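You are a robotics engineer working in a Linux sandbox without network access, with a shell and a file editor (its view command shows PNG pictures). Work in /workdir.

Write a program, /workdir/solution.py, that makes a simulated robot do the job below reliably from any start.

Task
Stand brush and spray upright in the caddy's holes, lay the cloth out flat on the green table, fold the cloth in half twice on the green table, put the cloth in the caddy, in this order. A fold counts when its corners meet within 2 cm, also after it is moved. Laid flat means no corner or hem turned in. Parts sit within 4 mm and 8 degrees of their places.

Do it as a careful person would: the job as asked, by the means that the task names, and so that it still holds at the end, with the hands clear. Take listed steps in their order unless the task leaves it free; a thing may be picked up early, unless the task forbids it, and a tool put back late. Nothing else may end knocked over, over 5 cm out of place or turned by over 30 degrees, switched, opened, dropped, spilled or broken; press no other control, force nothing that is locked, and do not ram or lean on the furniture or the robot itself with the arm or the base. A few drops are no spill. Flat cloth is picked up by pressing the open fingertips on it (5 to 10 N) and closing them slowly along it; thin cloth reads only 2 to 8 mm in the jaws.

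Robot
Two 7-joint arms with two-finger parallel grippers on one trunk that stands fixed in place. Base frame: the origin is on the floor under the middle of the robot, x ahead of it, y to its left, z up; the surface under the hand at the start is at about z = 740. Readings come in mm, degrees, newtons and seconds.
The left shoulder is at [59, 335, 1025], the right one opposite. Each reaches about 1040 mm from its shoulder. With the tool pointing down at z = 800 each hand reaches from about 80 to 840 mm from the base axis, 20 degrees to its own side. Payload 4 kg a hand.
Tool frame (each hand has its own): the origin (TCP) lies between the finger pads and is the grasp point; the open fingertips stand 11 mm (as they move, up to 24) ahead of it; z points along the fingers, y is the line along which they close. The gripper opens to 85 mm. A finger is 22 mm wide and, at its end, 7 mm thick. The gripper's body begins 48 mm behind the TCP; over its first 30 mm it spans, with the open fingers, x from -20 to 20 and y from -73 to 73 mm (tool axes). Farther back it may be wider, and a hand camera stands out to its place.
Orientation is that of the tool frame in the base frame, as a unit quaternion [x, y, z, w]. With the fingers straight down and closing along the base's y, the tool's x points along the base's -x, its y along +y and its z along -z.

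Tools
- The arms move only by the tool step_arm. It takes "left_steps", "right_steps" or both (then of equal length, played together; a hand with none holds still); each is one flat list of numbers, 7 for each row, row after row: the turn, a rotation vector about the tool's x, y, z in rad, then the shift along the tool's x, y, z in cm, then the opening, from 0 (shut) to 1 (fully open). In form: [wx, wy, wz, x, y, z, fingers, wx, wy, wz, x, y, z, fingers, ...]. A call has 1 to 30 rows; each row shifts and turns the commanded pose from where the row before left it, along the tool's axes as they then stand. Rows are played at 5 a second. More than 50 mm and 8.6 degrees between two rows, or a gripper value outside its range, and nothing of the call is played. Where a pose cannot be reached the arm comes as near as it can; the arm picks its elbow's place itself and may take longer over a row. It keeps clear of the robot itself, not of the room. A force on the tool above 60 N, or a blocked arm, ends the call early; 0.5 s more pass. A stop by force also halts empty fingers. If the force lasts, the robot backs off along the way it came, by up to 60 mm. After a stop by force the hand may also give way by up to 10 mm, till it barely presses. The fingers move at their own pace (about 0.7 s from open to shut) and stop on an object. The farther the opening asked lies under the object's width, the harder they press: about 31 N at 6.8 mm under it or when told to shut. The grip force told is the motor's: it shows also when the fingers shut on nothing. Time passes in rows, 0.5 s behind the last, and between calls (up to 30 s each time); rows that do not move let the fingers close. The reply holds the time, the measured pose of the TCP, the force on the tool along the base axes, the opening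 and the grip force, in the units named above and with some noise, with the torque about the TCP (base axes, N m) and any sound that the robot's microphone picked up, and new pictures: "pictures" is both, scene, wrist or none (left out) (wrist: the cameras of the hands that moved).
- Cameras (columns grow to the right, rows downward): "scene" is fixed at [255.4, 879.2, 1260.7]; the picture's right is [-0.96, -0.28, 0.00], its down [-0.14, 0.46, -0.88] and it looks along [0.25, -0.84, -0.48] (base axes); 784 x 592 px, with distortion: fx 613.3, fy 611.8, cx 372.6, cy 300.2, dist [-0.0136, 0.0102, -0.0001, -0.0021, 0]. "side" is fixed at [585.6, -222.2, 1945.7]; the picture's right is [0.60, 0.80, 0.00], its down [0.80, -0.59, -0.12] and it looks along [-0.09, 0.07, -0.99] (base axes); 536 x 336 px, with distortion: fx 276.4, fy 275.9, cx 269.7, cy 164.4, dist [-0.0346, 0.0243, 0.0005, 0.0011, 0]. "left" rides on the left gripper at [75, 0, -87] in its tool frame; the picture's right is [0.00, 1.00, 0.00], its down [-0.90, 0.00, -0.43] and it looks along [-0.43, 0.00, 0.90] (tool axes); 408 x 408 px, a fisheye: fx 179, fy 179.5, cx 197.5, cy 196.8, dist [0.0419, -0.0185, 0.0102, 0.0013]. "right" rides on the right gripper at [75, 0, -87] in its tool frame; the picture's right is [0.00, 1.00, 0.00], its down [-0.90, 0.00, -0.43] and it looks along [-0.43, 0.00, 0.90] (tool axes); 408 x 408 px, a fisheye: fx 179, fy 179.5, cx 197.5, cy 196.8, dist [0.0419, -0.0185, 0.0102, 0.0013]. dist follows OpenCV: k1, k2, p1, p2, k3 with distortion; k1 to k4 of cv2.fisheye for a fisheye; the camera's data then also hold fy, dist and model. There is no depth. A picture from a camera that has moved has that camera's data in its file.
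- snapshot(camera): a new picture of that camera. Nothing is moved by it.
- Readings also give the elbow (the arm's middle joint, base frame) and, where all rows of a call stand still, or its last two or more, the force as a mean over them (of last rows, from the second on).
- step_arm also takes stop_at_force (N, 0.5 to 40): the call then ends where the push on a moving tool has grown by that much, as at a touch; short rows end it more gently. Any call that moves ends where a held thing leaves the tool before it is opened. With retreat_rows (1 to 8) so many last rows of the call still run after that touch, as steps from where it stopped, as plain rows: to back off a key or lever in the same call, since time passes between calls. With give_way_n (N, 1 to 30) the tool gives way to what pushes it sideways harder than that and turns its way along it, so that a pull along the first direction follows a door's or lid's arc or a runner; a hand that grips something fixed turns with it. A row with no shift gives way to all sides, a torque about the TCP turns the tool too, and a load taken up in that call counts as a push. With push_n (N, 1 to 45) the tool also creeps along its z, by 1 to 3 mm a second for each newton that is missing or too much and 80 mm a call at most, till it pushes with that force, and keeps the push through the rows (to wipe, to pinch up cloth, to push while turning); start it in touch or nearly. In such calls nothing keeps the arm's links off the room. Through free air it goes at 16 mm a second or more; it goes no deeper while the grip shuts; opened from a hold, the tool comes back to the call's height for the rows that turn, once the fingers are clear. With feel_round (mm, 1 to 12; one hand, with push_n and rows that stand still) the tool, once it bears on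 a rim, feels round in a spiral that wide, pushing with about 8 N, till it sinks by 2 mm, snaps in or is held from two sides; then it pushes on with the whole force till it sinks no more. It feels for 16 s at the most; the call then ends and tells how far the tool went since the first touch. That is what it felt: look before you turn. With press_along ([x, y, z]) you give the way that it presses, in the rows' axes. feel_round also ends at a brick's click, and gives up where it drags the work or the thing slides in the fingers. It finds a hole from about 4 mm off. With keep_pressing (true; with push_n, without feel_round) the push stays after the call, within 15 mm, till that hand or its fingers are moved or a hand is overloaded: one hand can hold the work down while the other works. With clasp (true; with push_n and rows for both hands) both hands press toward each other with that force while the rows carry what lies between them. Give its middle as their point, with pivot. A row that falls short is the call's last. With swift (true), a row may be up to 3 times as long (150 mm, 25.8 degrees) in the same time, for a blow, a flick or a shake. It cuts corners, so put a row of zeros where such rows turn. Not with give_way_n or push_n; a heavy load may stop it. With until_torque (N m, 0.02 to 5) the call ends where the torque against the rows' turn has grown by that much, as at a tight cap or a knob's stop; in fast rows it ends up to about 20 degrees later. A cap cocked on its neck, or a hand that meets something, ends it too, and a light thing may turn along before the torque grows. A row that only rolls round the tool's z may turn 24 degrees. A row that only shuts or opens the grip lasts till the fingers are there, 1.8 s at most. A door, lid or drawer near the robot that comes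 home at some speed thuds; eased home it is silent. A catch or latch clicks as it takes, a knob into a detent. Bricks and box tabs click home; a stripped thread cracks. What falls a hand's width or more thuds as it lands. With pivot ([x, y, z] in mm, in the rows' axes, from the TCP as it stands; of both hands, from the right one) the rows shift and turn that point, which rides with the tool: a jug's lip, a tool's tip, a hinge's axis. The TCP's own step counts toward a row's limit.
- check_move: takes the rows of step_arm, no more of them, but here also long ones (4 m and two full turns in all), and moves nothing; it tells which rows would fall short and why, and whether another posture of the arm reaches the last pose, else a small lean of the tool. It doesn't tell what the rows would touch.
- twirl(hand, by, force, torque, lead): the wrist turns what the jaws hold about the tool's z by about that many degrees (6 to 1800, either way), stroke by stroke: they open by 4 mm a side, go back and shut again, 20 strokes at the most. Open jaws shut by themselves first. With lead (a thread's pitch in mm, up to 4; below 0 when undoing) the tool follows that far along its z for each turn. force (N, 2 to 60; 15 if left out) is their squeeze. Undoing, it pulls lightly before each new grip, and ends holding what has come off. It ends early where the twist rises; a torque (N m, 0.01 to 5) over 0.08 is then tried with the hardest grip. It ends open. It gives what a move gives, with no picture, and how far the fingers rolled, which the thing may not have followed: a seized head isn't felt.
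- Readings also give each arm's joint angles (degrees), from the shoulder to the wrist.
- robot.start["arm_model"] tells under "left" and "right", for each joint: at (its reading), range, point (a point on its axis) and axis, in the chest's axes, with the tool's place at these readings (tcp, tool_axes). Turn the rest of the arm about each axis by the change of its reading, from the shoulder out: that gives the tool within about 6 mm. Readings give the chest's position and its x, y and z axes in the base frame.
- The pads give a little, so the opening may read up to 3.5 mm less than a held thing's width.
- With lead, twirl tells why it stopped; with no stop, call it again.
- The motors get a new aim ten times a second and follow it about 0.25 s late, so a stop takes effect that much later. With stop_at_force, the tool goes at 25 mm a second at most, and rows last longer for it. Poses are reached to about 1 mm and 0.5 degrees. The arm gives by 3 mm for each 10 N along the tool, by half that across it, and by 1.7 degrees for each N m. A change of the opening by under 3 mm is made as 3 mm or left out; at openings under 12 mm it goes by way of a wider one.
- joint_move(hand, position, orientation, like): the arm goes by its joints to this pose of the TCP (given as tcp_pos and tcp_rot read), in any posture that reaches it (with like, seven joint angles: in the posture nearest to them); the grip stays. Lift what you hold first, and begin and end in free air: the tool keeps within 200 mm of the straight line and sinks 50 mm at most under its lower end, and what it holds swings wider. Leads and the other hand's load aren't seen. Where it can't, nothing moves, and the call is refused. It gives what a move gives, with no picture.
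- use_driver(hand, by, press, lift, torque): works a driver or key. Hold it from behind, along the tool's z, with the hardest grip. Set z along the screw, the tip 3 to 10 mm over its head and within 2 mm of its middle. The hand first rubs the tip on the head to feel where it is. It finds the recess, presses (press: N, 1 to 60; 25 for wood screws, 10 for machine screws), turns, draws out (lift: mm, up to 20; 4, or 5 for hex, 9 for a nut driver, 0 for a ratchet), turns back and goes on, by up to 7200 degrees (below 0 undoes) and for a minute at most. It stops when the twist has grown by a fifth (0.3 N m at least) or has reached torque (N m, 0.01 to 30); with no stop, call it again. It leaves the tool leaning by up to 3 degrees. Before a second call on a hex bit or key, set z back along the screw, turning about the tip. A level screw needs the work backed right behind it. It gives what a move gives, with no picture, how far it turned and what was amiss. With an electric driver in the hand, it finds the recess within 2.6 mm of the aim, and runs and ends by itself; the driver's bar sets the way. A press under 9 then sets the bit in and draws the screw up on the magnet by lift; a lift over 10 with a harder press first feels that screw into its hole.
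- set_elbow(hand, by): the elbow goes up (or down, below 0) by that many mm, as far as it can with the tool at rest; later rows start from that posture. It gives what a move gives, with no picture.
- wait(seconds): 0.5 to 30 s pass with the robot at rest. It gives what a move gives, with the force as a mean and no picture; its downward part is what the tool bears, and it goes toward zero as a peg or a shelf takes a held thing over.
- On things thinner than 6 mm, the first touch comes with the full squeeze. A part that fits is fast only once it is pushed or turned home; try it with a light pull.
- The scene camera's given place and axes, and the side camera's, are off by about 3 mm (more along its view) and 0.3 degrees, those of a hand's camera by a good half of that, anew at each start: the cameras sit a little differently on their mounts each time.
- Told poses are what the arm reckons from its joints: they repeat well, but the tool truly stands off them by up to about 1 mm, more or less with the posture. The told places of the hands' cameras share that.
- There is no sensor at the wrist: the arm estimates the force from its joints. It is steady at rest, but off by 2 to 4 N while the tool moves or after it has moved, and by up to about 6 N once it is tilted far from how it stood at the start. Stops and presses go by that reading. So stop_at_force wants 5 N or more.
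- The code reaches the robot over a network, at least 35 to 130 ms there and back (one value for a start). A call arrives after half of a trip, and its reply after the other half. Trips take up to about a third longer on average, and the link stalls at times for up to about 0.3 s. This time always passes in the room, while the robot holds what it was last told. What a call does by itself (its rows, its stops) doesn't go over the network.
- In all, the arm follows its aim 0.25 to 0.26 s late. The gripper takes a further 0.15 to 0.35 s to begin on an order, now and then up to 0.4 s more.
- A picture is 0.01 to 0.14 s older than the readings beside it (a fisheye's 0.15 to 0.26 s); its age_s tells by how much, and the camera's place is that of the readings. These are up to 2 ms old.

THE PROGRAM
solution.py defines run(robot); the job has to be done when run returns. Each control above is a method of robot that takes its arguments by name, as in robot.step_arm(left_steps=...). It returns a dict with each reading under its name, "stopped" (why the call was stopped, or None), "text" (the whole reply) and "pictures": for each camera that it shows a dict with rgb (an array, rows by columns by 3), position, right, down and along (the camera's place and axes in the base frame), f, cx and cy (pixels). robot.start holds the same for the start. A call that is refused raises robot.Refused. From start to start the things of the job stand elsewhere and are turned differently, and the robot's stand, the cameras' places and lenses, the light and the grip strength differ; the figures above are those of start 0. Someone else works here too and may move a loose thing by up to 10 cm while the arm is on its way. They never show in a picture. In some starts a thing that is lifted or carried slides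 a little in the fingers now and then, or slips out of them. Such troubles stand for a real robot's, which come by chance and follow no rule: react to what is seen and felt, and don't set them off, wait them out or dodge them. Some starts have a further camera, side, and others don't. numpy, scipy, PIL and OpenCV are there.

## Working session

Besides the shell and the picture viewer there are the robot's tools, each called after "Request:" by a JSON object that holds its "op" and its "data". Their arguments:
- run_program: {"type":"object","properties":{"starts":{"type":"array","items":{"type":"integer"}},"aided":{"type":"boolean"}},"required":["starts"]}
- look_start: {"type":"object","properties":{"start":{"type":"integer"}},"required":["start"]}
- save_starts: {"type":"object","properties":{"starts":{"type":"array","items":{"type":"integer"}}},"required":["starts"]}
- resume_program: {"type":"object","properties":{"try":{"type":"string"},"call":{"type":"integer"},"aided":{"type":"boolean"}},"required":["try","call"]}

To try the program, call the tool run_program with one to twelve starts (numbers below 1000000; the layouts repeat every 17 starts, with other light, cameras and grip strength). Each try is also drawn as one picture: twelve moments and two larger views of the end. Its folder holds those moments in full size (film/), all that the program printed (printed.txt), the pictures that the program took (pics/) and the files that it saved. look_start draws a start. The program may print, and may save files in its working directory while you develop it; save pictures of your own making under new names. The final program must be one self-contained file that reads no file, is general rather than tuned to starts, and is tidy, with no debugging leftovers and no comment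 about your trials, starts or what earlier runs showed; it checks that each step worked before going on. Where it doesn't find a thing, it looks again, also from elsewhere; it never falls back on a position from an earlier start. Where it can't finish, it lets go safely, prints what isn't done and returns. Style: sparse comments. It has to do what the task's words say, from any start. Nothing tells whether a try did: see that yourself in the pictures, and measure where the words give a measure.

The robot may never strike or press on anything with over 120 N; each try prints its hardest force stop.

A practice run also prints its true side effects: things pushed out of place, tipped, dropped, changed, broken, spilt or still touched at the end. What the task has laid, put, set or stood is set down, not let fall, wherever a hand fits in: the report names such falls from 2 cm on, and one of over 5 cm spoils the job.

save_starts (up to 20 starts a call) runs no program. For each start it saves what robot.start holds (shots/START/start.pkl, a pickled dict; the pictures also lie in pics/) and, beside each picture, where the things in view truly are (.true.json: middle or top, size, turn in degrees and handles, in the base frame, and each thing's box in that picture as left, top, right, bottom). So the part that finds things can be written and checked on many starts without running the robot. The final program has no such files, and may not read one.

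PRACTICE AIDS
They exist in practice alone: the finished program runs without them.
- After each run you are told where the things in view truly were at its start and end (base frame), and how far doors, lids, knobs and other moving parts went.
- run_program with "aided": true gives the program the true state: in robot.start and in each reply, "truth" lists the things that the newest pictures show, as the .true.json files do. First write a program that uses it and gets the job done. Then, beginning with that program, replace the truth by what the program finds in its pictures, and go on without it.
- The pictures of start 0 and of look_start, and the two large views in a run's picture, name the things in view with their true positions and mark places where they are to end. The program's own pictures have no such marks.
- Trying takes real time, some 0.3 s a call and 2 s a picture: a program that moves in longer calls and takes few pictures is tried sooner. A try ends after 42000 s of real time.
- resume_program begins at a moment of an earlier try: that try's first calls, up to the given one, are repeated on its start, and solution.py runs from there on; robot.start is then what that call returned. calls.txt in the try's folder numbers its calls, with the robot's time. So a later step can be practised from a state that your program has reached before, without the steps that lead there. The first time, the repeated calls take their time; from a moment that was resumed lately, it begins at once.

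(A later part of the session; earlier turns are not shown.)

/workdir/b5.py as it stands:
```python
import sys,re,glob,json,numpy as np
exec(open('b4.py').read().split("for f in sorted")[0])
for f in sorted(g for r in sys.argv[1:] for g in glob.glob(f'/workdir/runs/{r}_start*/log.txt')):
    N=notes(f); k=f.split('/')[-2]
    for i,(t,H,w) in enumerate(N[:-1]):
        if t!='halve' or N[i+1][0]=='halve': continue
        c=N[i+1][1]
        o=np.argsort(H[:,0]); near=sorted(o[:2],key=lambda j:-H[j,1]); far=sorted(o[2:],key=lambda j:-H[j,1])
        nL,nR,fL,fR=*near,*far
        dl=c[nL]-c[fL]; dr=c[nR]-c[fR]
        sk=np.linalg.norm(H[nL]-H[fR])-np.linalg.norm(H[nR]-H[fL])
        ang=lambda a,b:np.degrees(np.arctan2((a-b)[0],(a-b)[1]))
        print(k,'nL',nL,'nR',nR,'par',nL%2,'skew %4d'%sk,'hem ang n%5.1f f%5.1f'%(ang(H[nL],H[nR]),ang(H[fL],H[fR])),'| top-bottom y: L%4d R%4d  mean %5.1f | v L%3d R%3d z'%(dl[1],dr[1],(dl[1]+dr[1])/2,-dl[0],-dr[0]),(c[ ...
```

```bash
cd /workdir; python3 b4.py 037; python3 b5.py 037
```

```text
037_start77 half: L(u  3 v  4) R(u-20 v-10) len o296 i313 | oL(  4,  7, 2) iL(  2,  4, 1) iR(  6, -8, 1) oR(-13, -4, 1) gap 21 ['3.5:24', '4.3:24']
037_start77 half: L(u-27 v  9) R(u 12 v-26) len o301 i317 | oL(-17, 10, 3) iL(  4,  5, 2) iR(  4,  2, 1) oR(  8,-17, 1) gap 38 ['3.5:23', '4.9:23']
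037_start78 half: L(u  1 v  6) R(u -7 v  7) len o304 i310 | oL( -4,  8, 5) iL(  5, -5, 7) iR(  9, -7, 2) oR(-10,  4, 4) gap 22 ['3.5:27', '4.0:28']
037_start79 half: L(u-10 v  2) R(u  4 v-10) len o311 i317 | oL(-11,  9, 6) iL(  4,  0, 5) iR(  5, -4, 3) oR(  2, -5, 1) gap 21 ['3.6:22', '4.4:22']
037_start80 half: L(u -3 v  1) R(u  5 v  4) len o318 i316 | oL(  1,  0, 7) iL(  9, -2, 6) iR( -2, -1, 1) oR( -8,  3, 1) gap 18 ['4.5:18', '6.1:14']
037_start80 half: L(u -3 v  9) R(u  2 v  6) len o314 i315 | oL( -3, 12, 3) iL( 14,-12, 4) iR( -1, -4, 5) oR( -9,  5, 1) gap 30 ['3.2:27', '3.8:26']
037_start81 half: L(u-14 v  4) R(u  2 v  4) len o307 i319 | oL(  8,-146,14) iL(  4,-163, 1) iR( -7,154, 1) oR( -4,155, 9) gap 318 ['3.5:20', '8.4:15']
037_start82 half: L(u -9 v 13) R(u 10 v -1) len o316 i315 | oL(  6,-147, 2) iL( -6,-158, 1) iR(  0,149, 4) oR(  0,156, 4) gap 314 ['3.6:26', '8.8:33']
037_start82 half: L(u -4 v 18) R(u  0 v  0) len o313 i317 | oL( -5,  7, 5) iL(  7,-25, 8) iR(  5,  5, 3) oR( -8, 13, 1) gap 42 ['4.4:42', '6.4:24']
037_start83 half: L(u  2 v  4) R(u -2 v  5) len o316 i316 | oL(  1,  2,10) iL(  3, -1, 6) iR(  2, -4, 4) oR( -6,  2, 1) gap 12 ['3.6:41', '4.0:41']
037_start84 half: L(u -7 v  7) R(u  0 v-10) len o300 i307 | oL(  4,-139, 6) iL( -3,-148, 2) iR(  4,143, 2) oR( -5,145,13) gap 294 ['7.2:16', '4.3:36']
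037_start85 half: L(u -5 v  2) R(u  2 v -8) len o312 i315 | oL(  5,-113, 3) iL(  6,-121, 1) iR( -3,116, 1) oR( -8,119, 3) gap 241 ['0.0:33', '6.8:16']
037_start86 half: L(u  7 v  3) R(u-12 v  4) len o306 i311 | oL( -3,  6, 9) iL( -1, -6, 4) iR( 11, -4, 1) oR( -6,  4, 1) gap 20 ['4.1:25', '5.2:25']
037_start87 half: L(u  1 v  6) R(u -1 v  3) len o316 i316 | oL(  1,-153, 3) iL( -5,-156, 2) iR(  1,156, 1) oR(  3,154, 3) gap 313 ['9.9:14', '9.9:20']
037_start87 half: L(u-17 v  7) R(u 16 v-21) len o312 i313 | oL(  0, 27, 2) iL( 22, 23, 1) iR(-11,-18, 1) oR(-11,-32, 1) gap 64 ['3.1:24', '8.5:12']
037_start88 half: L(u -7 v  5) R(u 10 v-27) len o309 i309 | oL(-20,-141, 3) iL(-27,-150, 3) iR( 36,141, 5) oR( 10,150, 4) gap 302 ['8.0:23', '3.8:23']
037_start88 half: L(u  1 v  0) R(u -6 v -4) len o312 i317 | oL(-10, 22, 3) iL( 19,-29, 8) iR( 18,-27, 1) oR(-27, 33, 1) gap 78 ['5.8:23', '9.9:19']
037_start77 nL 2 nR 1 par 0 skew   29 hem ang n -1.3 f  0.4 | top-bottom y: L   4 R  19  mean  11.5 | v L  4 R-11 z [ 2 14  1  2] ['2.4:24', '2.4:24']
037_start77 nL 1 nR 2 par 1 skew   10 hem ang n -4.2 f -3.9 | top-bottom y: L -27 R -12  mean -19.5 | v L  9 R-26 z [5 2 1 2] ['2.4:23', '1.9:23']
037_start78 nL 0 nR 1 par 0 skew    9 hem ang n -1.3 f -1.3 | top-bottom y: L  18 R  19  mean  18.5 | v L -4 R 29 z [1 1 2 1] ['2.5:28', '2.5:28']
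037_start78 nL 0 nR 1 par 0 skew    3 hem ang n  0.2 f  0.9 | top-bottom y: L   2 R   7  mean   4.5 | v L  5 R  8 z [2 1 1 1] ['2.5:28', '2.0:28']
037_start79 nL 2 nR 1 par 0 skew   -7 hem ang n -0.9 f -0.4 | top-bottom y: L -10 R  -4  mean  -7.0 | v L  2 R-10 z [ 6 10  1  6] ['2.4:23', '2.4:15']
037_start80 nL 3 nR 2 par 1 skew   -9 hem ang n  3.6 f  2.6 | top-bottom y: L  -3 R  -5  mean  -4.0 | v L  1 R  4 z [4 2 1 1] ['2.6:26', '2.6:27']
037_start80 nL 3 nR 0 par 1 skew    3 hem ang n -5.4 f -4.9 | top-bottom y: L  -3 R  -2  mean  -2.5 | v L  9 R  6 z [3 3 1 1] ['2.6:25', '2.6:26']
037_start81 nL 1 nR 0 par 1 skew   -2 hem ang n -3.4 f -3.1 | top-bottom y: L -14 R  -2  mean  -8.0 | v L  4 R  4 z [13  9  1  1] ['2.4:20', '2.8:19']
037_start81 nL 1 nR 2 par 1 skew    1 hem ang n  0.7 f  0.0 | top-bottom y: L -22 R -19  mean -20.5 | v L 30 R-14 z [3 1 2 5] ['2.4:20', '10.5:20']
037_start82 nL 3 nR 0 par 1 skew   -3 hem ang n  1.7 f  2.7 | top-bottom y: L  -9 R -10  mean  -9.5 | v L 13 R -1 z [2 4 1 4] ['2.4:41', '2.0:41']
037_start82 nL 2 nR 1 par 0 skew    4 hem ang n  1.3 f  0.7 | top-bottom y: L  -4 R   0  mean  -2.0 | v L 18 R  0 z [1 3 2 1] ['2.0:41', '2.4:41']
037_start83 nL 1 nR 0 par 1 skew    9 hem ang n -3.3 f -3.1 | top-bottom y: L   2 R   2  mean   2.0 | v L  4 R  5 z [8 5 5 2] ['2.0:42', '2.0:41']
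037_start84 nL 2 nR 1 par 0 skew    7 hem ang n  2.8 f  3.5 | top-bottom y: L  -2 R  -1  mean  -1.5 | v L  3 R-12 z [ 6 12  3  3] ['2.0:36', '2.3:37']
037_start84 nL 3 nR 2 par 1 skew   -3 hem ang n -1.3 f -0.4 | top-bottom y: L   5 R   9  mean   7.0 | v L-24 R -3 z [7 3 1 1] ['2.0:37', '2.3:37']
037_start85 nL 1 nR 0 par 1 skew   10 hem ang n  1.6 f  2.6 | top-bottom y: L  -3 R  -3  mean  -3.0 | v L  2 R-10 z [2 2 1 1] ['2.0:40', '8.8:32']
037_start86 nL 0 nR 3 par 0 skew    8 hem ang n  0.0 f  2.6 | top-bottom y: L  10 R  11  mean  10.5 | v L  3 R  3 z [5 5 1 1] ['2.2:24', '3.0:24']
037_start87 nL 0 nR 1 par 0 skew    3 hem ang n  3.9 f  3.6 | top-bottom y: L   1 R   1  mean   1.0 | v L  6 R  3 z [3 2 1 1] ['2.4:23', '2.4:24']
037_start87 nL 3 nR 2 par 1 skew   -1 hem ang n -1.3 f -1.6 | top-bottom y: L -17 R -15  mean -16.0 | v L  8 R-21 z [ 4  1  2 13] ['2.4:24', '2.4:24']
037_start88 nL 0 nR 1 par 0 skew    7 hem ang n -0.9 f -1.1 | top-bottom y: L  -7 R  -7  mean  -7.0 | v L  6 R-27 z [4 5 3 5] ['3.2:20', '2.9:8']
037_start88 nL 0 nR 1 par 0 skew    3 hem ang n -2.4 f -4.0 | top-bottom y: L   1 R   6  mean   3.5 | v L  0 R -4 z [4 8 1 5] ['2.9:23', '2.6:23']
```

```bash
cd /workdir; ls; ls dev dev/old; wc -l dev/*.py; cat mk.sh mx.sh
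```

```text
__pycache__
b2.py
b3.py
b4.py
b5.py
b6.py
b7.py
b8.py
brief.py
crop.py
dev
mk.sh
mont.py
mx.sh
pics
runs
shots
show_truth.py
solution.py
start0
sx.sh
dev:
base.py
cloth.py
cloth_v1.py
dbg.py
e1.py
e2.py
e3.py
e4.py
exbase.py
exp_col.py
geom.py
hands.py
hang.py
items.py
job.py
job0.py
mock.py
mock6.py
mock7.py
motion.py
offline.py
old
see.py
shape.py
t1.py
t2.py
t3.py
t4.py
t5.py
t6.py
x1.py
x10.py
x11.py
x12.py
x2.py
x3.py
x4.py
x5.py
x6.py
x7.py
x8.py
x9.py
xb.py
xc.py

dev/old:
base.py
cloth.py
cloth_007.py
cloth_016.py
cloth_v1.py
dbg.py
e1.py
e2.py
e3.py
e4.py
exbase.py
exp_col.py
geom.py
job_016.py
mock.py
mock6.py
motion.py
offline.py
r028
r030
r031
r036
shape.py
t1.py
t2.py
t3.py
t4.py
t5.py
t6.py
   101 dev/base.py
   446 dev/cloth.py
   315 dev/cloth_v1.py
    96 dev/dbg.py
    34 dev/e1.py
    25 dev/e2.py
    16 dev/e3.py
    35 dev/e4.py
    82 dev/exbase.py
    21 dev/exp_col.py
    67 dev/geom.py
    84 dev/hands.py
    39 dev/hang.py
   190 dev/items.py
   103 dev/job.py
    22 dev/job0.py
    98 dev/mock.py
    36 dev/mock6.py
    51 dev/mock7.py
   100 dev/motion.py
    25 dev/offline.py
   216 dev/see.py
   169 dev/shape.py
    31 dev/t1.py
    36 dev/t2.py
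   110 dev/t3.py
    56 dev/t4.py
    40 dev/t5.py
   101 dev/t6.py
    25 dev/x1.py
    25 dev/x10.py
    28 dev/x11.py
    47 dev/x12.py
    51 dev/x2.py
    53 dev/x3.py
    40 dev/x4.py
    50 dev/x5.py
    11 dev/x6.py
    34 dev/x7.py
    47 dev/x8.py
    37 dev/x9.py
    95 dev/xb.py
    88 dev/xc.py
  3376 total
#!/bin/sh
cd /workdir/dev; cat "$@" > ../solution.py; python3 -m py_compile ../solution.py && echo ok; date
#!/bin/sh
cd /workdir; ./mk.sh base.py motion.py geom.py shape.py see.py hang.py dbg.py hands.py items.py cloth.py job.py xb.py "$@"
```

```bash
cd /workdir/dev; cat cloth.py
```

```text
# ---------------------------------------------------------------- handling the cloth

def jaws(xy, height, a, w):
    """Pose that puts the middle between the fingertips at a place; open fingers are shorter."""
    return to(P(xy, TOP + height + abs(a[1]) / 5) - (TIP - 13 * (w / 85) ** 2.6) * pose_rot(a)[:, 2], a, w)


class Edge:
    """A stretch of the cloth between both hands."""

    def __init__(self, arms, apart=0):
        left, right = (arms.tip(h)[:2] for h in HANDS)
        self.centre, self.span, self.apart = (left + right) / 2, norm(left - right), apart
        self.line = 90 + wrap(heading(left - right) - 90)
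        self.yaws = {h: arms.a[h][0] - self.line for h in HANDS}

    def at(self, centre, height, roll=0, line=90, span=None):
        """Leg that holds it level, the left hand toward line, with the wrists rolled ahead and leaning apart."""
        d = toward(line)
        return {h: tip_to(h, P(centre + OUT[h] * d * (span or self.span) / 2, TOP + height), self.yaws[h] + line,
                          lean=perp(d) * roll - OUT[h] * d * self.apart) for h in HANDS}

    def lift(self, goal, height, span=None):
        """Legs that raise it and square it up on the way to a place."""
        return [self.at(self.centre + (goal - self.centre) * t, height * share, line=self.line + (90 - self.line) * t,
                        span=self.span + ((span or self.span) - self.span) * min(1, 2 * t))
                for t, share in ((0.03, 0.3), (0.15, 0.85), (0.4, 1), (0.7, 1), (1, 1))]


class ClothHands(Bench):
    camera_error, doubted = None, False

    def shape(self, h, z=1.5):
        cam = self.look(h)
        if h == "left" and self.camera_error is not None:
            cam.p -= self.R[h] @ self.camera_error
        return Shape(cam, (self.near - 40, self.far, self.right, self.left + 70), TOP + z)

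    def view(self, h, xy, height=420, yaw=180, z=1.5):
        """The cloth from straight above, by one hand's camera; an idle hand goes out of the way."""
        idle = [k for k in HANDS if not self.holds(k)]
        self.move(*self.rise(idle, 110), {k: self.camera_over(k, xy, height, yaw) if k == h else self.park(k) for k in idle}, REST)
        return self.shape(h, z)

    def survey(self, at, z):
        for h in HANDS:
            self.untangle(h)
        for elsewhere in (vec(480, self.mid + 200), self.caddy.centre, vec(660, self.mid)):
            for _ in range(2):
                s = self.view("left" if at[1] > -100 else "right", at, z=z)
                if not s.area or (s.whole and norm(s.centre - at) < 130):
                    break
                at = s.centre
            if s.area:
                self.find_caddy([Sight(self.look("right"))], again=True)
                return s
            at = elsewhere
        raise Trouble("the cloth is not to be seen")

    def true_camera(self, s):
        """The same view with the hand turned round tells how far the left camera's pictures are off."""
        turned = self.view("left", s.centre, yaw=0)
        error = (turned.centre - s.centre) / 2 if turned.whole else vec(0, 0)
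        log("   camera", -error, "true", s.quad()[0].mean(0) - np.mean(self.robot.cloth["own_corners"], 0)[:2] if self.robot.cloth else "")  #D
        self.camera_error = self.R["left"].T @ P(error * (norm(error) < 8), 0)

    def grip_at(self, h, xy, yaw, pitch=0, then=None, step=180):
        """Place and angles for a pinch; None where the hand does not get to it."""
        holes = [self.caddy.hole(side) for side in (1, -1)]
        if not self.on_table(xy, 15) or min(norm(xy - p) for p in holes) < 85:
            return None
        yaw = pick_yaw(h, xy, yaw, step, then, INWARD[h], holes)
        ways = (vec(yaw, pitch + p, 0) for p in sorted(range(-15, 16, 5), key=abs))
        return next(((xy, a) for a in ways if in_reach(h, P(xy, TOP), a)), None)

    def approach(self, grips, width, pile=0, seen=None):
        """Bring the open fingertips just over the cloth, unless it has left where it was seen."""
        def at(height):
            return {h: jaws(xy, height, a, width) for h, (xy, a) in grips.items()}
        idle, first = [h for h in HANDS if not self.holds(h)], next(iter(grips))
        self.move(*self.rise(idle, 70), {**{h: self.park(h) for h in idle}, **at(110 if seen else 80)}, REST if seen else at(pile + 22))
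        if seen:
            self.doubted = not self.doubted and self.shape(first).beyond(seen, grips[first][0]) > 700
            if self.doubted:
                log("   moved!")  #D
                return False
            self.move(at(pile + 22))
        self.move({**at(pile + 4), "speed": 100})
        return True

    def shut(self, hands):
        self.move({h: to(w=5) for h in hands}, {h: to(w=0) for h in hands})
        # The jaws squeeze from their first touch on, so a wad that gives way is held weakly.
        weak = [h for h in hands if self.holds(h) and self.last[h + "_grasp_force"] < 10]
        if weak:
            log("   weak", *["%.1f:%d" % (self.width(h), self.last[h + "_grasp_force"]) for h in weak])  #D
            self.move({h: to(w=self.width(h) + 4) for h in weak}, {h: to(w=0) for h in weak})
        log("   pinched", *["%.1f:%d" % (self.width(h), self.last[h + "_grasp_force"]) for h in hands])  #D
        return all(map(self.holds, hands))

    def press(self, grips, widths, push):
        """Press the fingertips on the cloth and close or open them along it."""
        under = {h: self.p[h] - jaws(xy, 0, a, self.w[h])["p"] for h, (xy, a) in grips.items()}
        steps = [self.w[h] for h in grips][:1] * 4 + list(np.linspace(*widths, round(np.ptp(widths) / 7) + 1))[1:]
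        self.move(*[{h: to(jaws(xy, 0, a, w)["p"] + under[h], a, w) for h, (xy, a) in grips.items()} for w in steps], push_n=push)

    def pinch(self, grips, widths=(40, 10), pile=0, seen=None, push=7):
        if not self.approach(grips, widths[0], pile, seen):
            return False
        self.press(grips, widths, push)
        self.move({h: to(self.p[h] + UP * 3.5) for h in grips})
        return self.shut(grips)

    def let_go(self, hands, width=26):
        self.move({h: to(w=width) for h in hands}, {"rows": 2}, {h: to(self.p[h] - self.R[h][:, 2] * 55) for h in hands}, speed=120)

    def put_down(self):
        """Lower whatever the hands hold to the table and let it go."""
        shut = [h for h in HANDS if self.w[h] == 0]
        high = [h for h in shut if self.holds(h) and self.tip(h)[2] > TOP + 30]
        if high:
            self.move(*self.rise(shut, 110), {h: tip_to(h, vec(480, self.mid + OUT[h] * 90, TOP + 20), self.a[h][0]) for h in high})
        if shut:
            self.let_go(shut)

    def draw(self, edge, path, speed, y=0):
        """Take an edge through places (from the table's near edge, height, roll); tells whether it is still held."""
        if all(map(self.holds, HANDS)):
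            self.move(*[edge.at(vec(self.near + x, self.mid + y), *pose) for x, *pose in path], speed=speed)
        return all(map(self.holds, HANDS))

    def comb_place(self, h):
        return vec(self.near - 60, self.mid + OUT[h] * 140)

    @staticmethod
    def comb(hang, roll=0):
        """A path that draws a hanging hem over the table's near edge, so that no corner lands pointing ahead."""
        return [(-62, hang + 20, roll), (-60, hang + 2, roll), (-25, hang - 42, roll), (60, hang - 53, roll)]


class Unfolding(ClothHands):
    tried, relaid = (), 0
    last_held, strokes = vec(1, 0), ()

    def reach_in(self, h, point, aim, back, w=None):
        """Pose of a nearly level hand, camera below, that stands back from a point."""
        yaw = INWARD[h] + OUT[h] * aim
        a = leaned(yaw, toward(yaw) * 76)
        return to(point - back * pose_rot(a)[:, 2], a, w)

    def sight_tip(self, h, top, height):
        """Find the lowest corner of the hanging cloth from two sides."""
        views = []
        for _ in range(4):
            self.move({h: self.reach_in(h, P(top, height + 50), (-25, 15)[len(views)], 125, 85)}, REST)
            cam = self.look(h)
            tips = hanging_tips(cam, top)
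            was, height = height, np.clip(tips[0][2] if tips else height + 90, TOP + 100, top[2] - 170)
            if tips and height < was + 45:
                views.append((cam.p, tips))
            if len(views) == 2:
                return lowest_tip(views, top), height
        return None, height

    def catch_corner(self, h):
        """Let the cloth hang from hand h and take its lowest corner with the other hand."""
        f, here = other(h), self.tip(h)
        top, height = vec(520, self.mid + (25 if h == "left" else -15), TOP + 520), TOP + 170
        legs = [{h: tip_to(h, top, INWARD[h]), f: self.reach_in(f, P(top, height + 50), -25, 125, 85)}, {"rows": 3}]
        if here[2] < TOP + 300:
            over = here if here[1] < self.mid - 170 else (here + top) / 2
            legs.insert(0, {h: tip_to(h, P(over, TOP + 350), (self.a[h][0] + INWARD[h]) / 2),
                            f: to(vec(480, self.mid + OUT[f] * 270, TOP + 270), (INWARD[f], 0, 0), 85)})
        self.move(*legs)
        for back in (8, -4, -4):
            if not self.holds(h):
                break
            tip, height = self.sight_tip(f, top, height)
            note(self, "hang")  #D
            log("   tip", tip)  #D
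            if tip is not None:
                grip = tip + unit(top - tip) * 27
                self.move({f: self.reach_in(f, grip, 5, 80)}, {f: self.reach_in(f, grip, 5, back), "speed": 120}, {f: to(w=0)})
                if self.holds(f):
                    return self.holds(h)
                self.move({f: to(w=85)}, {"rows": 1}, {f: self.reach_in(f, grip, 5, 125)})
        return False

    def stretch(self, edge, centre, height, most):
        """Move the hands apart till the edge is taut, and take that for its span."""
        self.move(edge.at(centre, height, span=most), stop_at_force=5, speed=25)
        edge.span = Edge(self).span - 5
        log("   taut", edge.span, "of", most)  #D

    def lay_doubled(self, h):
        """From a point in hand h and the corner below it, lay the cloth down doubled, so that a side corner shows."""
        f, edge = other(h), Edge(self)
        edge.yaws = {k: INWARD[k] - 90 for k in HANDS}
        span, middle = norm(self.tip(h) - self.p[f]), (self.tip(h) + self.tip(f)) / 2
        start, end = vec(720, self.mid + 10), vec(max(345, self.near + 60), self.mid + 10)
        legs = []
        for t in (1 / 3, 2 / 3):
            c, d = middle + (P(start, TOP + 290) - middle) * t, rot((1, 0, 0), -OUT[h] * 90 * t) @ UP * (span - 35) / 2
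            legs.append({h: tip_to(h, c + d, INWARD[h]), f: tip_to(f, c - d, INWARD[f], lean=toward(INWARD[f]) * 76 * (1 - t))})
        self.move(*legs, edge.at(start, 290, span=span - 25))
        if all(map(self.holds, HANDS)):
            self.stretch(edge, start, 290, span + 15)
            self.move(*[edge.at(start + (end - start) * t, z) for t, z in ((0.2, 256), (0.53, 147), (0.86, 41), (1, 6))], speed=200)
        return self.holds(f) and self.tip(f)[2] < TOP + 20

    def lay_flat(self, way, span=None):
        """Lift the two held corners with the hem taut between them, and lay the cloth out behind them."""
        edge, end = Edge(self), max(325 - self.near, 85)
        start = vec(self.near + (60 if way > 0 else end + 395), self.mid)
        self.move(*edge.lift(start, 315, span or SIDE - 80), {"rows": 2})
        if span:
            edge.span = span
        elif all(map(self.holds, HANDS)):
            self.stretch(edge, start, 315, SIDE - 40)
        if way > 0:
            path = self.comb(278) + [(190, 175), (290, 70), (340, 26)]
        else:
            path = [(end + x, z) for x, z in ((390, 285), (305, 258), (175, 160), (55, 65), (0, 26))]
        # The hem hangs below the fingers: a step back lays it down pointing outward.
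        self.draw(edge, path, 200)
        self.draw(edge, [(path[-1][0] - 28 * way, 4)], 80)
        self.last_held, self.strokes = vec(way, 0), ()

    def corner_grip(self, s, h, tip, inward, then=None):
        depth = next((d for d in range(28, 58, 2) if s.footing(tip + inward * d, heading(inward), 40) > 0.7), 58)
        return self.grip_at(h, tip + inward * depth, heading(inward), then=then)

    def side_corner(self, s, h):
        """The corner at the end of the hem that runs from hand h."""
        here, k = self.tip(h)[:2], int(h == "right")
        corners = [q for q in s.corners if q.seen and 65 < q.angle < 108 and 205 < norm(here - q.tip) < SIDE + 5
                   and q.tip[0] > here[0] + 100 and q.sides[k] @ unit(here - q.tip) > 0.9]
        return max(corners, key=lambda q: OUT[h] * heading(q.tip - here), default=None)

    def unfold(self, h):
        """With some of the cloth in hand h, work toward two neighbouring corners and lay it out by them."""
        for _ in range(4):
            f = other(h)
            if not self.catch_corner(h):
                return
            if norm(self.tip(h) - self.p[f]) < 290:
                self.move({h: to(w=40)}, {"rows": 2}, {h: self.park(h)})
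            elif self.lay_doubled(h):
                self.let_go([h], 30)
                s = self.view(h, vec(self.tip(f)[0] + 150, self.mid + OUT[h] * 20), 330, 180 + OUT[h] * 45)
                corner = self.side_corner(s, f)
                grip = corner and self.corner_grip(s, h, corner.tip, corner.inward, then=(self.comb_place(h), OUT[h] * 50))
                note(self, "tent", s, [grip] if grip else [])  #D
                if grip and self.pinch({h: grip}):
                    return self.lay_flat(1)
                if grip:
                    self.let_go([h])
            else:
                return
            h = f

    def hem_grips(self, s):
        """Grips just inside two sound corners with a whole hem between them, the way to lay and the span."""
        if self.relaid > 3 or s.area < 0.62 * SIDE ** 2:
            return None
        found = []
        for p, q in ((p, q) for p in s.corners for q in s.corners if min(p.worth, q.worth) > 0.25):
            d, length = unit(q.tip - p.tip), norm(q.tip - p.tip)
            if not SIDE - 32 < length < SIDE + 12 or p.sides[0] @ d < 0.95 or q.sides[1] @ d > -0.95:
                continue
            way = 1 if d[1] > -0.2 else -1
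            line, grips = 90 + wrap(heading(d * way) - 90), {}
            for h, c, along, across in (("right" if way > 0 else "left", p, *p.sides), ("left" if way > 0 else "right", q, *q.sides[::-1])):
                later = self.comb_place(h) if way > 0 else vec(340, self.mid + OUT[h] * 140)
                grips[h] = self.grip_at(h, c.tip + along * 14 + across * 30, line, then=(later, 90 - line))
            if all(grips.values()):
                worth = p.worth * q.worth + 0.1 * way + 0.2 * perp(d) @ self.last_held - max(0, SIDE - 4 - length) / 60
                found.append((worth, grips, way, np.clip(length, SIDE - 8, SIDE) - 28))
        return max(found, key=lambda x: x[0])[1:] if found else None

    def any_grip(self, s):
        """A hand and its grip on the most promising corner of the outline."""
        found = []
        spots = [(q.tip, q.inward, q.worth + 0.1 * q.seen + norm(q.tip - s.centre) / 500) for q in s.corners]
        for tip, inward, worth in spots + [(s.centre + (28, 0), vec(-1, 0), -0.5)]:
            for h in HANDS:
                grip = self.corner_grip(s, h, tip, inward)
                if grip and abs(self.caddy.room(grip[0]) + 2) > 40:
                    again = sum(norm(grip[0] - xy) < 25 for xy in self.tried)
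                    found.append((worth - norm(grip[0] - SHOULDER[h]) / 3000 - 0.5 * again, h, grip))
        if not found:
            raise Trouble("the cloth is out of reach")
        return max(found, key=lambda x: x[0])[1:]

    def open_out(self, s):
        hem = self.hem_grips(s)
        self.relaid = self.relaid + 1 if hem else 0
        if hem:
            note(self, "relay%d" % hem[1], s, hem[0].values())  #D
            if self.pinch(hem[0]):
                self.lay_flat(*hem[1:])
        else:
            h, grip = self.any_grip(s)
            self.tried += (grip[0],)
            note(self, "first", s, [grip])  #D
            if self.pinch({h: grip}, pile=10 * (self.caddy.room(grip[0]) < 0)):
                self.unfold(h)


class Smoothing(Unfolding):
    def free_for_finger(self, xy):
        return self.on_table(xy, 12) and self.caddy.room(xy) > 28 and all(norm(xy - self.caddy.hole(k)) > 85 for k in (1, -1))

    def wiped_in_vain(self, end, out, slack):
        before = [was for at, way, was in self.strokes if way @ out > 0.9 and abs((end - at) @ perp(out)) < 60]
        return bool(before) and slack > before[-1] - 6

    def pick_stroke(self, s):
        """Where to hold, and from where to where to wipe, to take the most slack out of a spread cloth."""
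        if s.area < 0.62 * SIDE ** 2 or len(self.strokes) > 9:
            return None
        lines = [(end, out, start + out * 25, SIDE - norm(end - start)) for end, out, start in s.chords()]
        most, blunt = max(line[3] for line in lines), max(missing for *_, missing in s.blunt_corners())
        turned_in = most > 75 or blunt > 12 or any(slack > 25 and self.wiped_in_vain(end, out, slack) for end, out, _, slack in lines)
        if turned_in and self.hem_grips(s):
            return None
        if most < 20 and not turned_in and K % 2:
            lines += [(end - out * 8, out, start + out * 40, 7 + skew) for end, out, start, skew in s.short_diagonals()]
        found = []
        for end, out, hold, slack in lines:
            beyond = max((k for k in range(0, int(min(slack, 90)) + 1, 2) if self.free_for_finger(end + out * k)), default=0)
            hopeless = self.wiped_in_vain(end, out, slack) or (not 18 < slack < 40 and self.wiped_in_vain(end, -out, slack))
            if slack > (28 if turned_in else 13) and beyond > slack / 2 and self.free_for_finger(hold) and not hopeless:
                worth = slack + 12 * out @ self.last_held + norm(end - s.centre) / 5
                found.append((worth, hold, end - out * 8, end + out * beyond, slack))
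        return max(found, key=lambda x: x[0], default=[0])[1:]

    def smooth(self, hold, start, end, slack):
        """One hand holds the cloth down while the other's fingertips wipe outward over the hem."""
        out, holes = unit(end - start), [self.caddy.hole(side) for side in (1, -1)]
        self.strokes += ((end, out, slack),)
        h = "left" if heading(start) > heading(hold) else "right"
        spots = {h: start, other(h): hold}
        yaws = {k: pick_yaw(k, xy, heading(out) + 90, now=self.a[k][0], shun=holes) for k, xy in spots.items()}

        def at(height):
            return {k: tip_to(k, P(xy, TOP + height), yaws[k], 0) for k, xy in spots.items()}
        self.move(*self.rise(HANDS, 90), at(110), at(24), {**at(6), "speed": 100})
        if all(norm(self.tip(k) - P(xy, TOP + 6)) < 10 for k, xy in spots.items()):
            self.move({other(h): to(), "rows": 3}, push_n=15, keep_pressing=True)
            self.move({h: to(), "rows": 3}, {h: tip_to(h, P(end, TOP + 6), yaws[h])}, push_n=6, speed=80)
        self.move({h: to(self.p[h] + UP * 20)}, *self.rise(HANDS, 70), {k: to(w=40) for k in HANDS})


class Folding(ClothHands):
    misses = 0

    def halve(self, s):
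        """Pinch both ends of the middle line, lift the cloth till it hangs doubled and lay it down so."""
        ends = max(s.middle_lines(), key=lambda ends: ends[0][1] - ends[1][1])
        d = unit(ends[0] - ends[1])
        grips = {h: self.grip_at(h, s.rim(p, -OUT[h] * d) - OUT[h] * d * 13, heading(d), then=(self.comb_place(h), 90 - heading(d)))
                 for h, p in zip(HANDS, ends)}
        note(self, "halve", s, [g for g in grips.values() if g])  #D
        if not all(grips.values()):
            return self.open_out(s)
        if self.pinch(grips, (46, (15, 10)[(K + K // 2) % 2]), 0, s):
            edge = Edge(self)
            span = edge.span + (K // 2 % 2) * np.clip(SIDE - 28 - edge.span, 0, 10)
            log("   span %.1f %.1f" % (edge.span, span))  #D
            self.move(*edge.lift(vec(self.near + 40, self.mid), 175, span))
            edge.span = span
            peek(self, "h hung")  #D
            self.draw(edge, self.comb(142, 18) + [(150, 45, 25), (240, 12, 30)], 140)

    def quarter(self, s):
        ends = max(s.middle_lines(), key=lambda ends: ends[0][0] - ends[1][0])
        d = unit(ends[0] - ends[1])
        beside = perp(d) * (0, 5, -5)[self.misses % 3]
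        grips = {h: self.grip_at(h, s.rim(p + beside, -OUT[h] * d) - OUT[h] * d * 17, heading(d) + 180, -12 * OUT[h], step=360)
                 for h, p in zip(HANDS, ends)}
        note(self, "quarter", s, [g for g in grips.values() if g])  #D
        if not all(grips.values()):
            return self.open_out(s)
        log("   grips", grips)  #D
        if not self.pinch(grips, (79, (20, 12)[(K + K // 2) % 2]), 3, s, 9):
            return
        self.misses += 1
        if self.misses < 3 and not all(2.8 < self.width(h) < 6.5 for h in HANDS):
            return self.press(grips, (5, 82), 5)
        edge = Edge(self, 12)
        self.move(edge.at(edge.centre, 120, line=edge.line), *edge.lift(vec(self.near + 60, self.mid + 20), 170)[1:], speed=180)
        peek(self, "q hung")  #D
        self.draw(edge, self.comb(130, 22) + [(120, 42, 38), (175, 20, 45), (220, 18, 45)], 130, 20)
        self.misses = 0

    def close_up(self, s):
        corners = s.quad()[0]
        corner = corners[np.argmax(corners @ toward(225))]
        for off in (0, 50):  #D
            self.move({"left": self.camera_over("left", corner + toward(45) * (12 - off), 150, 45)}, REST)
            self.look("left")
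            log("   closeup", self.robot.n, self.robot.cloth and self.robot.cloth["own_corners"], "corner", corner)  #D


class Stowing(ClothHands):
    def slide_out(self, s, edge, h="left"):
        """Slide the packet till its first fold stands out over the table's left edge."""
        fold, back = max(s.middle_lines(), key=lambda ends: ends[0][1] - ends[1][1])
        d = unit(fold - back)
        if not self.approach({h: (s.rim(fold, -d) - d * 52, vec(heading(d) + 90, 0, 0))}, 0, 6, s):
            return False
        self.move({h: to(), "rows": 3}, push_n=5)
        self.move({h: to(P(edge - (0, 20), self.p[h][2]), (180, 0, 0))}, push_n=5, speed=100)
        self.move({h: to(self.p[h] + UP * 50)})
        return True

    def take_overhang(self, edge, h="left"):
        a = leaned(180, toward(270) * 62)

        def at(out, height, w):
            return {h: jaws(edge + (0, out), height, a, w)}
        aside = to(P((300, self.caddy.centre[1] - 230), TOP + 330), (INWARD[other(h)], 0, 0), 85)
        self.move({**at(60, 70, 44), other(h): aside}, at(52, 14, 44), {**at(8, 0, 44), "speed": 100}, at(8, 2, 20), at(8, 3, 12))
        if self.shut([h]) and self.width(h) > 2.7:
            return True
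        self.move(at(8, 2, 36), {"rows": 2}, at(60, 14, 36), at(60, 110, 36))
        return False

    def stow(self, s, h="left"):
        """Take the packet by its faces at the table's edge, and lay it into the tray from the right wall on."""
        def over(xy, height, lean, yaw=0):
            return {h: tip_to(h, P(xy, TOP + height), yaw + 180, lean=toward(yaw - 90) * lean)}
        edge = vec(430, self.left)
        note(self, "stow", s)  #D
        if not (self.slide_out(s, edge) and self.take_overhang(edge)):
            return edge - (0, 50)
        self.move(over(edge - (0, 12), 60, 45), over(edge - (0, 70), 150, 25), over(edge - (0, 120), 190, 20), speed=150)
        self.move(over(self.caddy.at(0, 200), 190, 30))
        self.find_caddy([Sight(self.look(other(h)))], again=True)
        path = ((-128, 185, 40), (-126, 160, 40), (-88, 149, 38), (-40, 128, 36), (5, 90, 36), (40, 48, 38), (58, 22, 40))
        if self.holds(h):
            self.move(*[over(self.caddy.at(0, left), *pose, self.caddy.yaw) for left, *pose in path], speed=140)
        return self.caddy.centre
```

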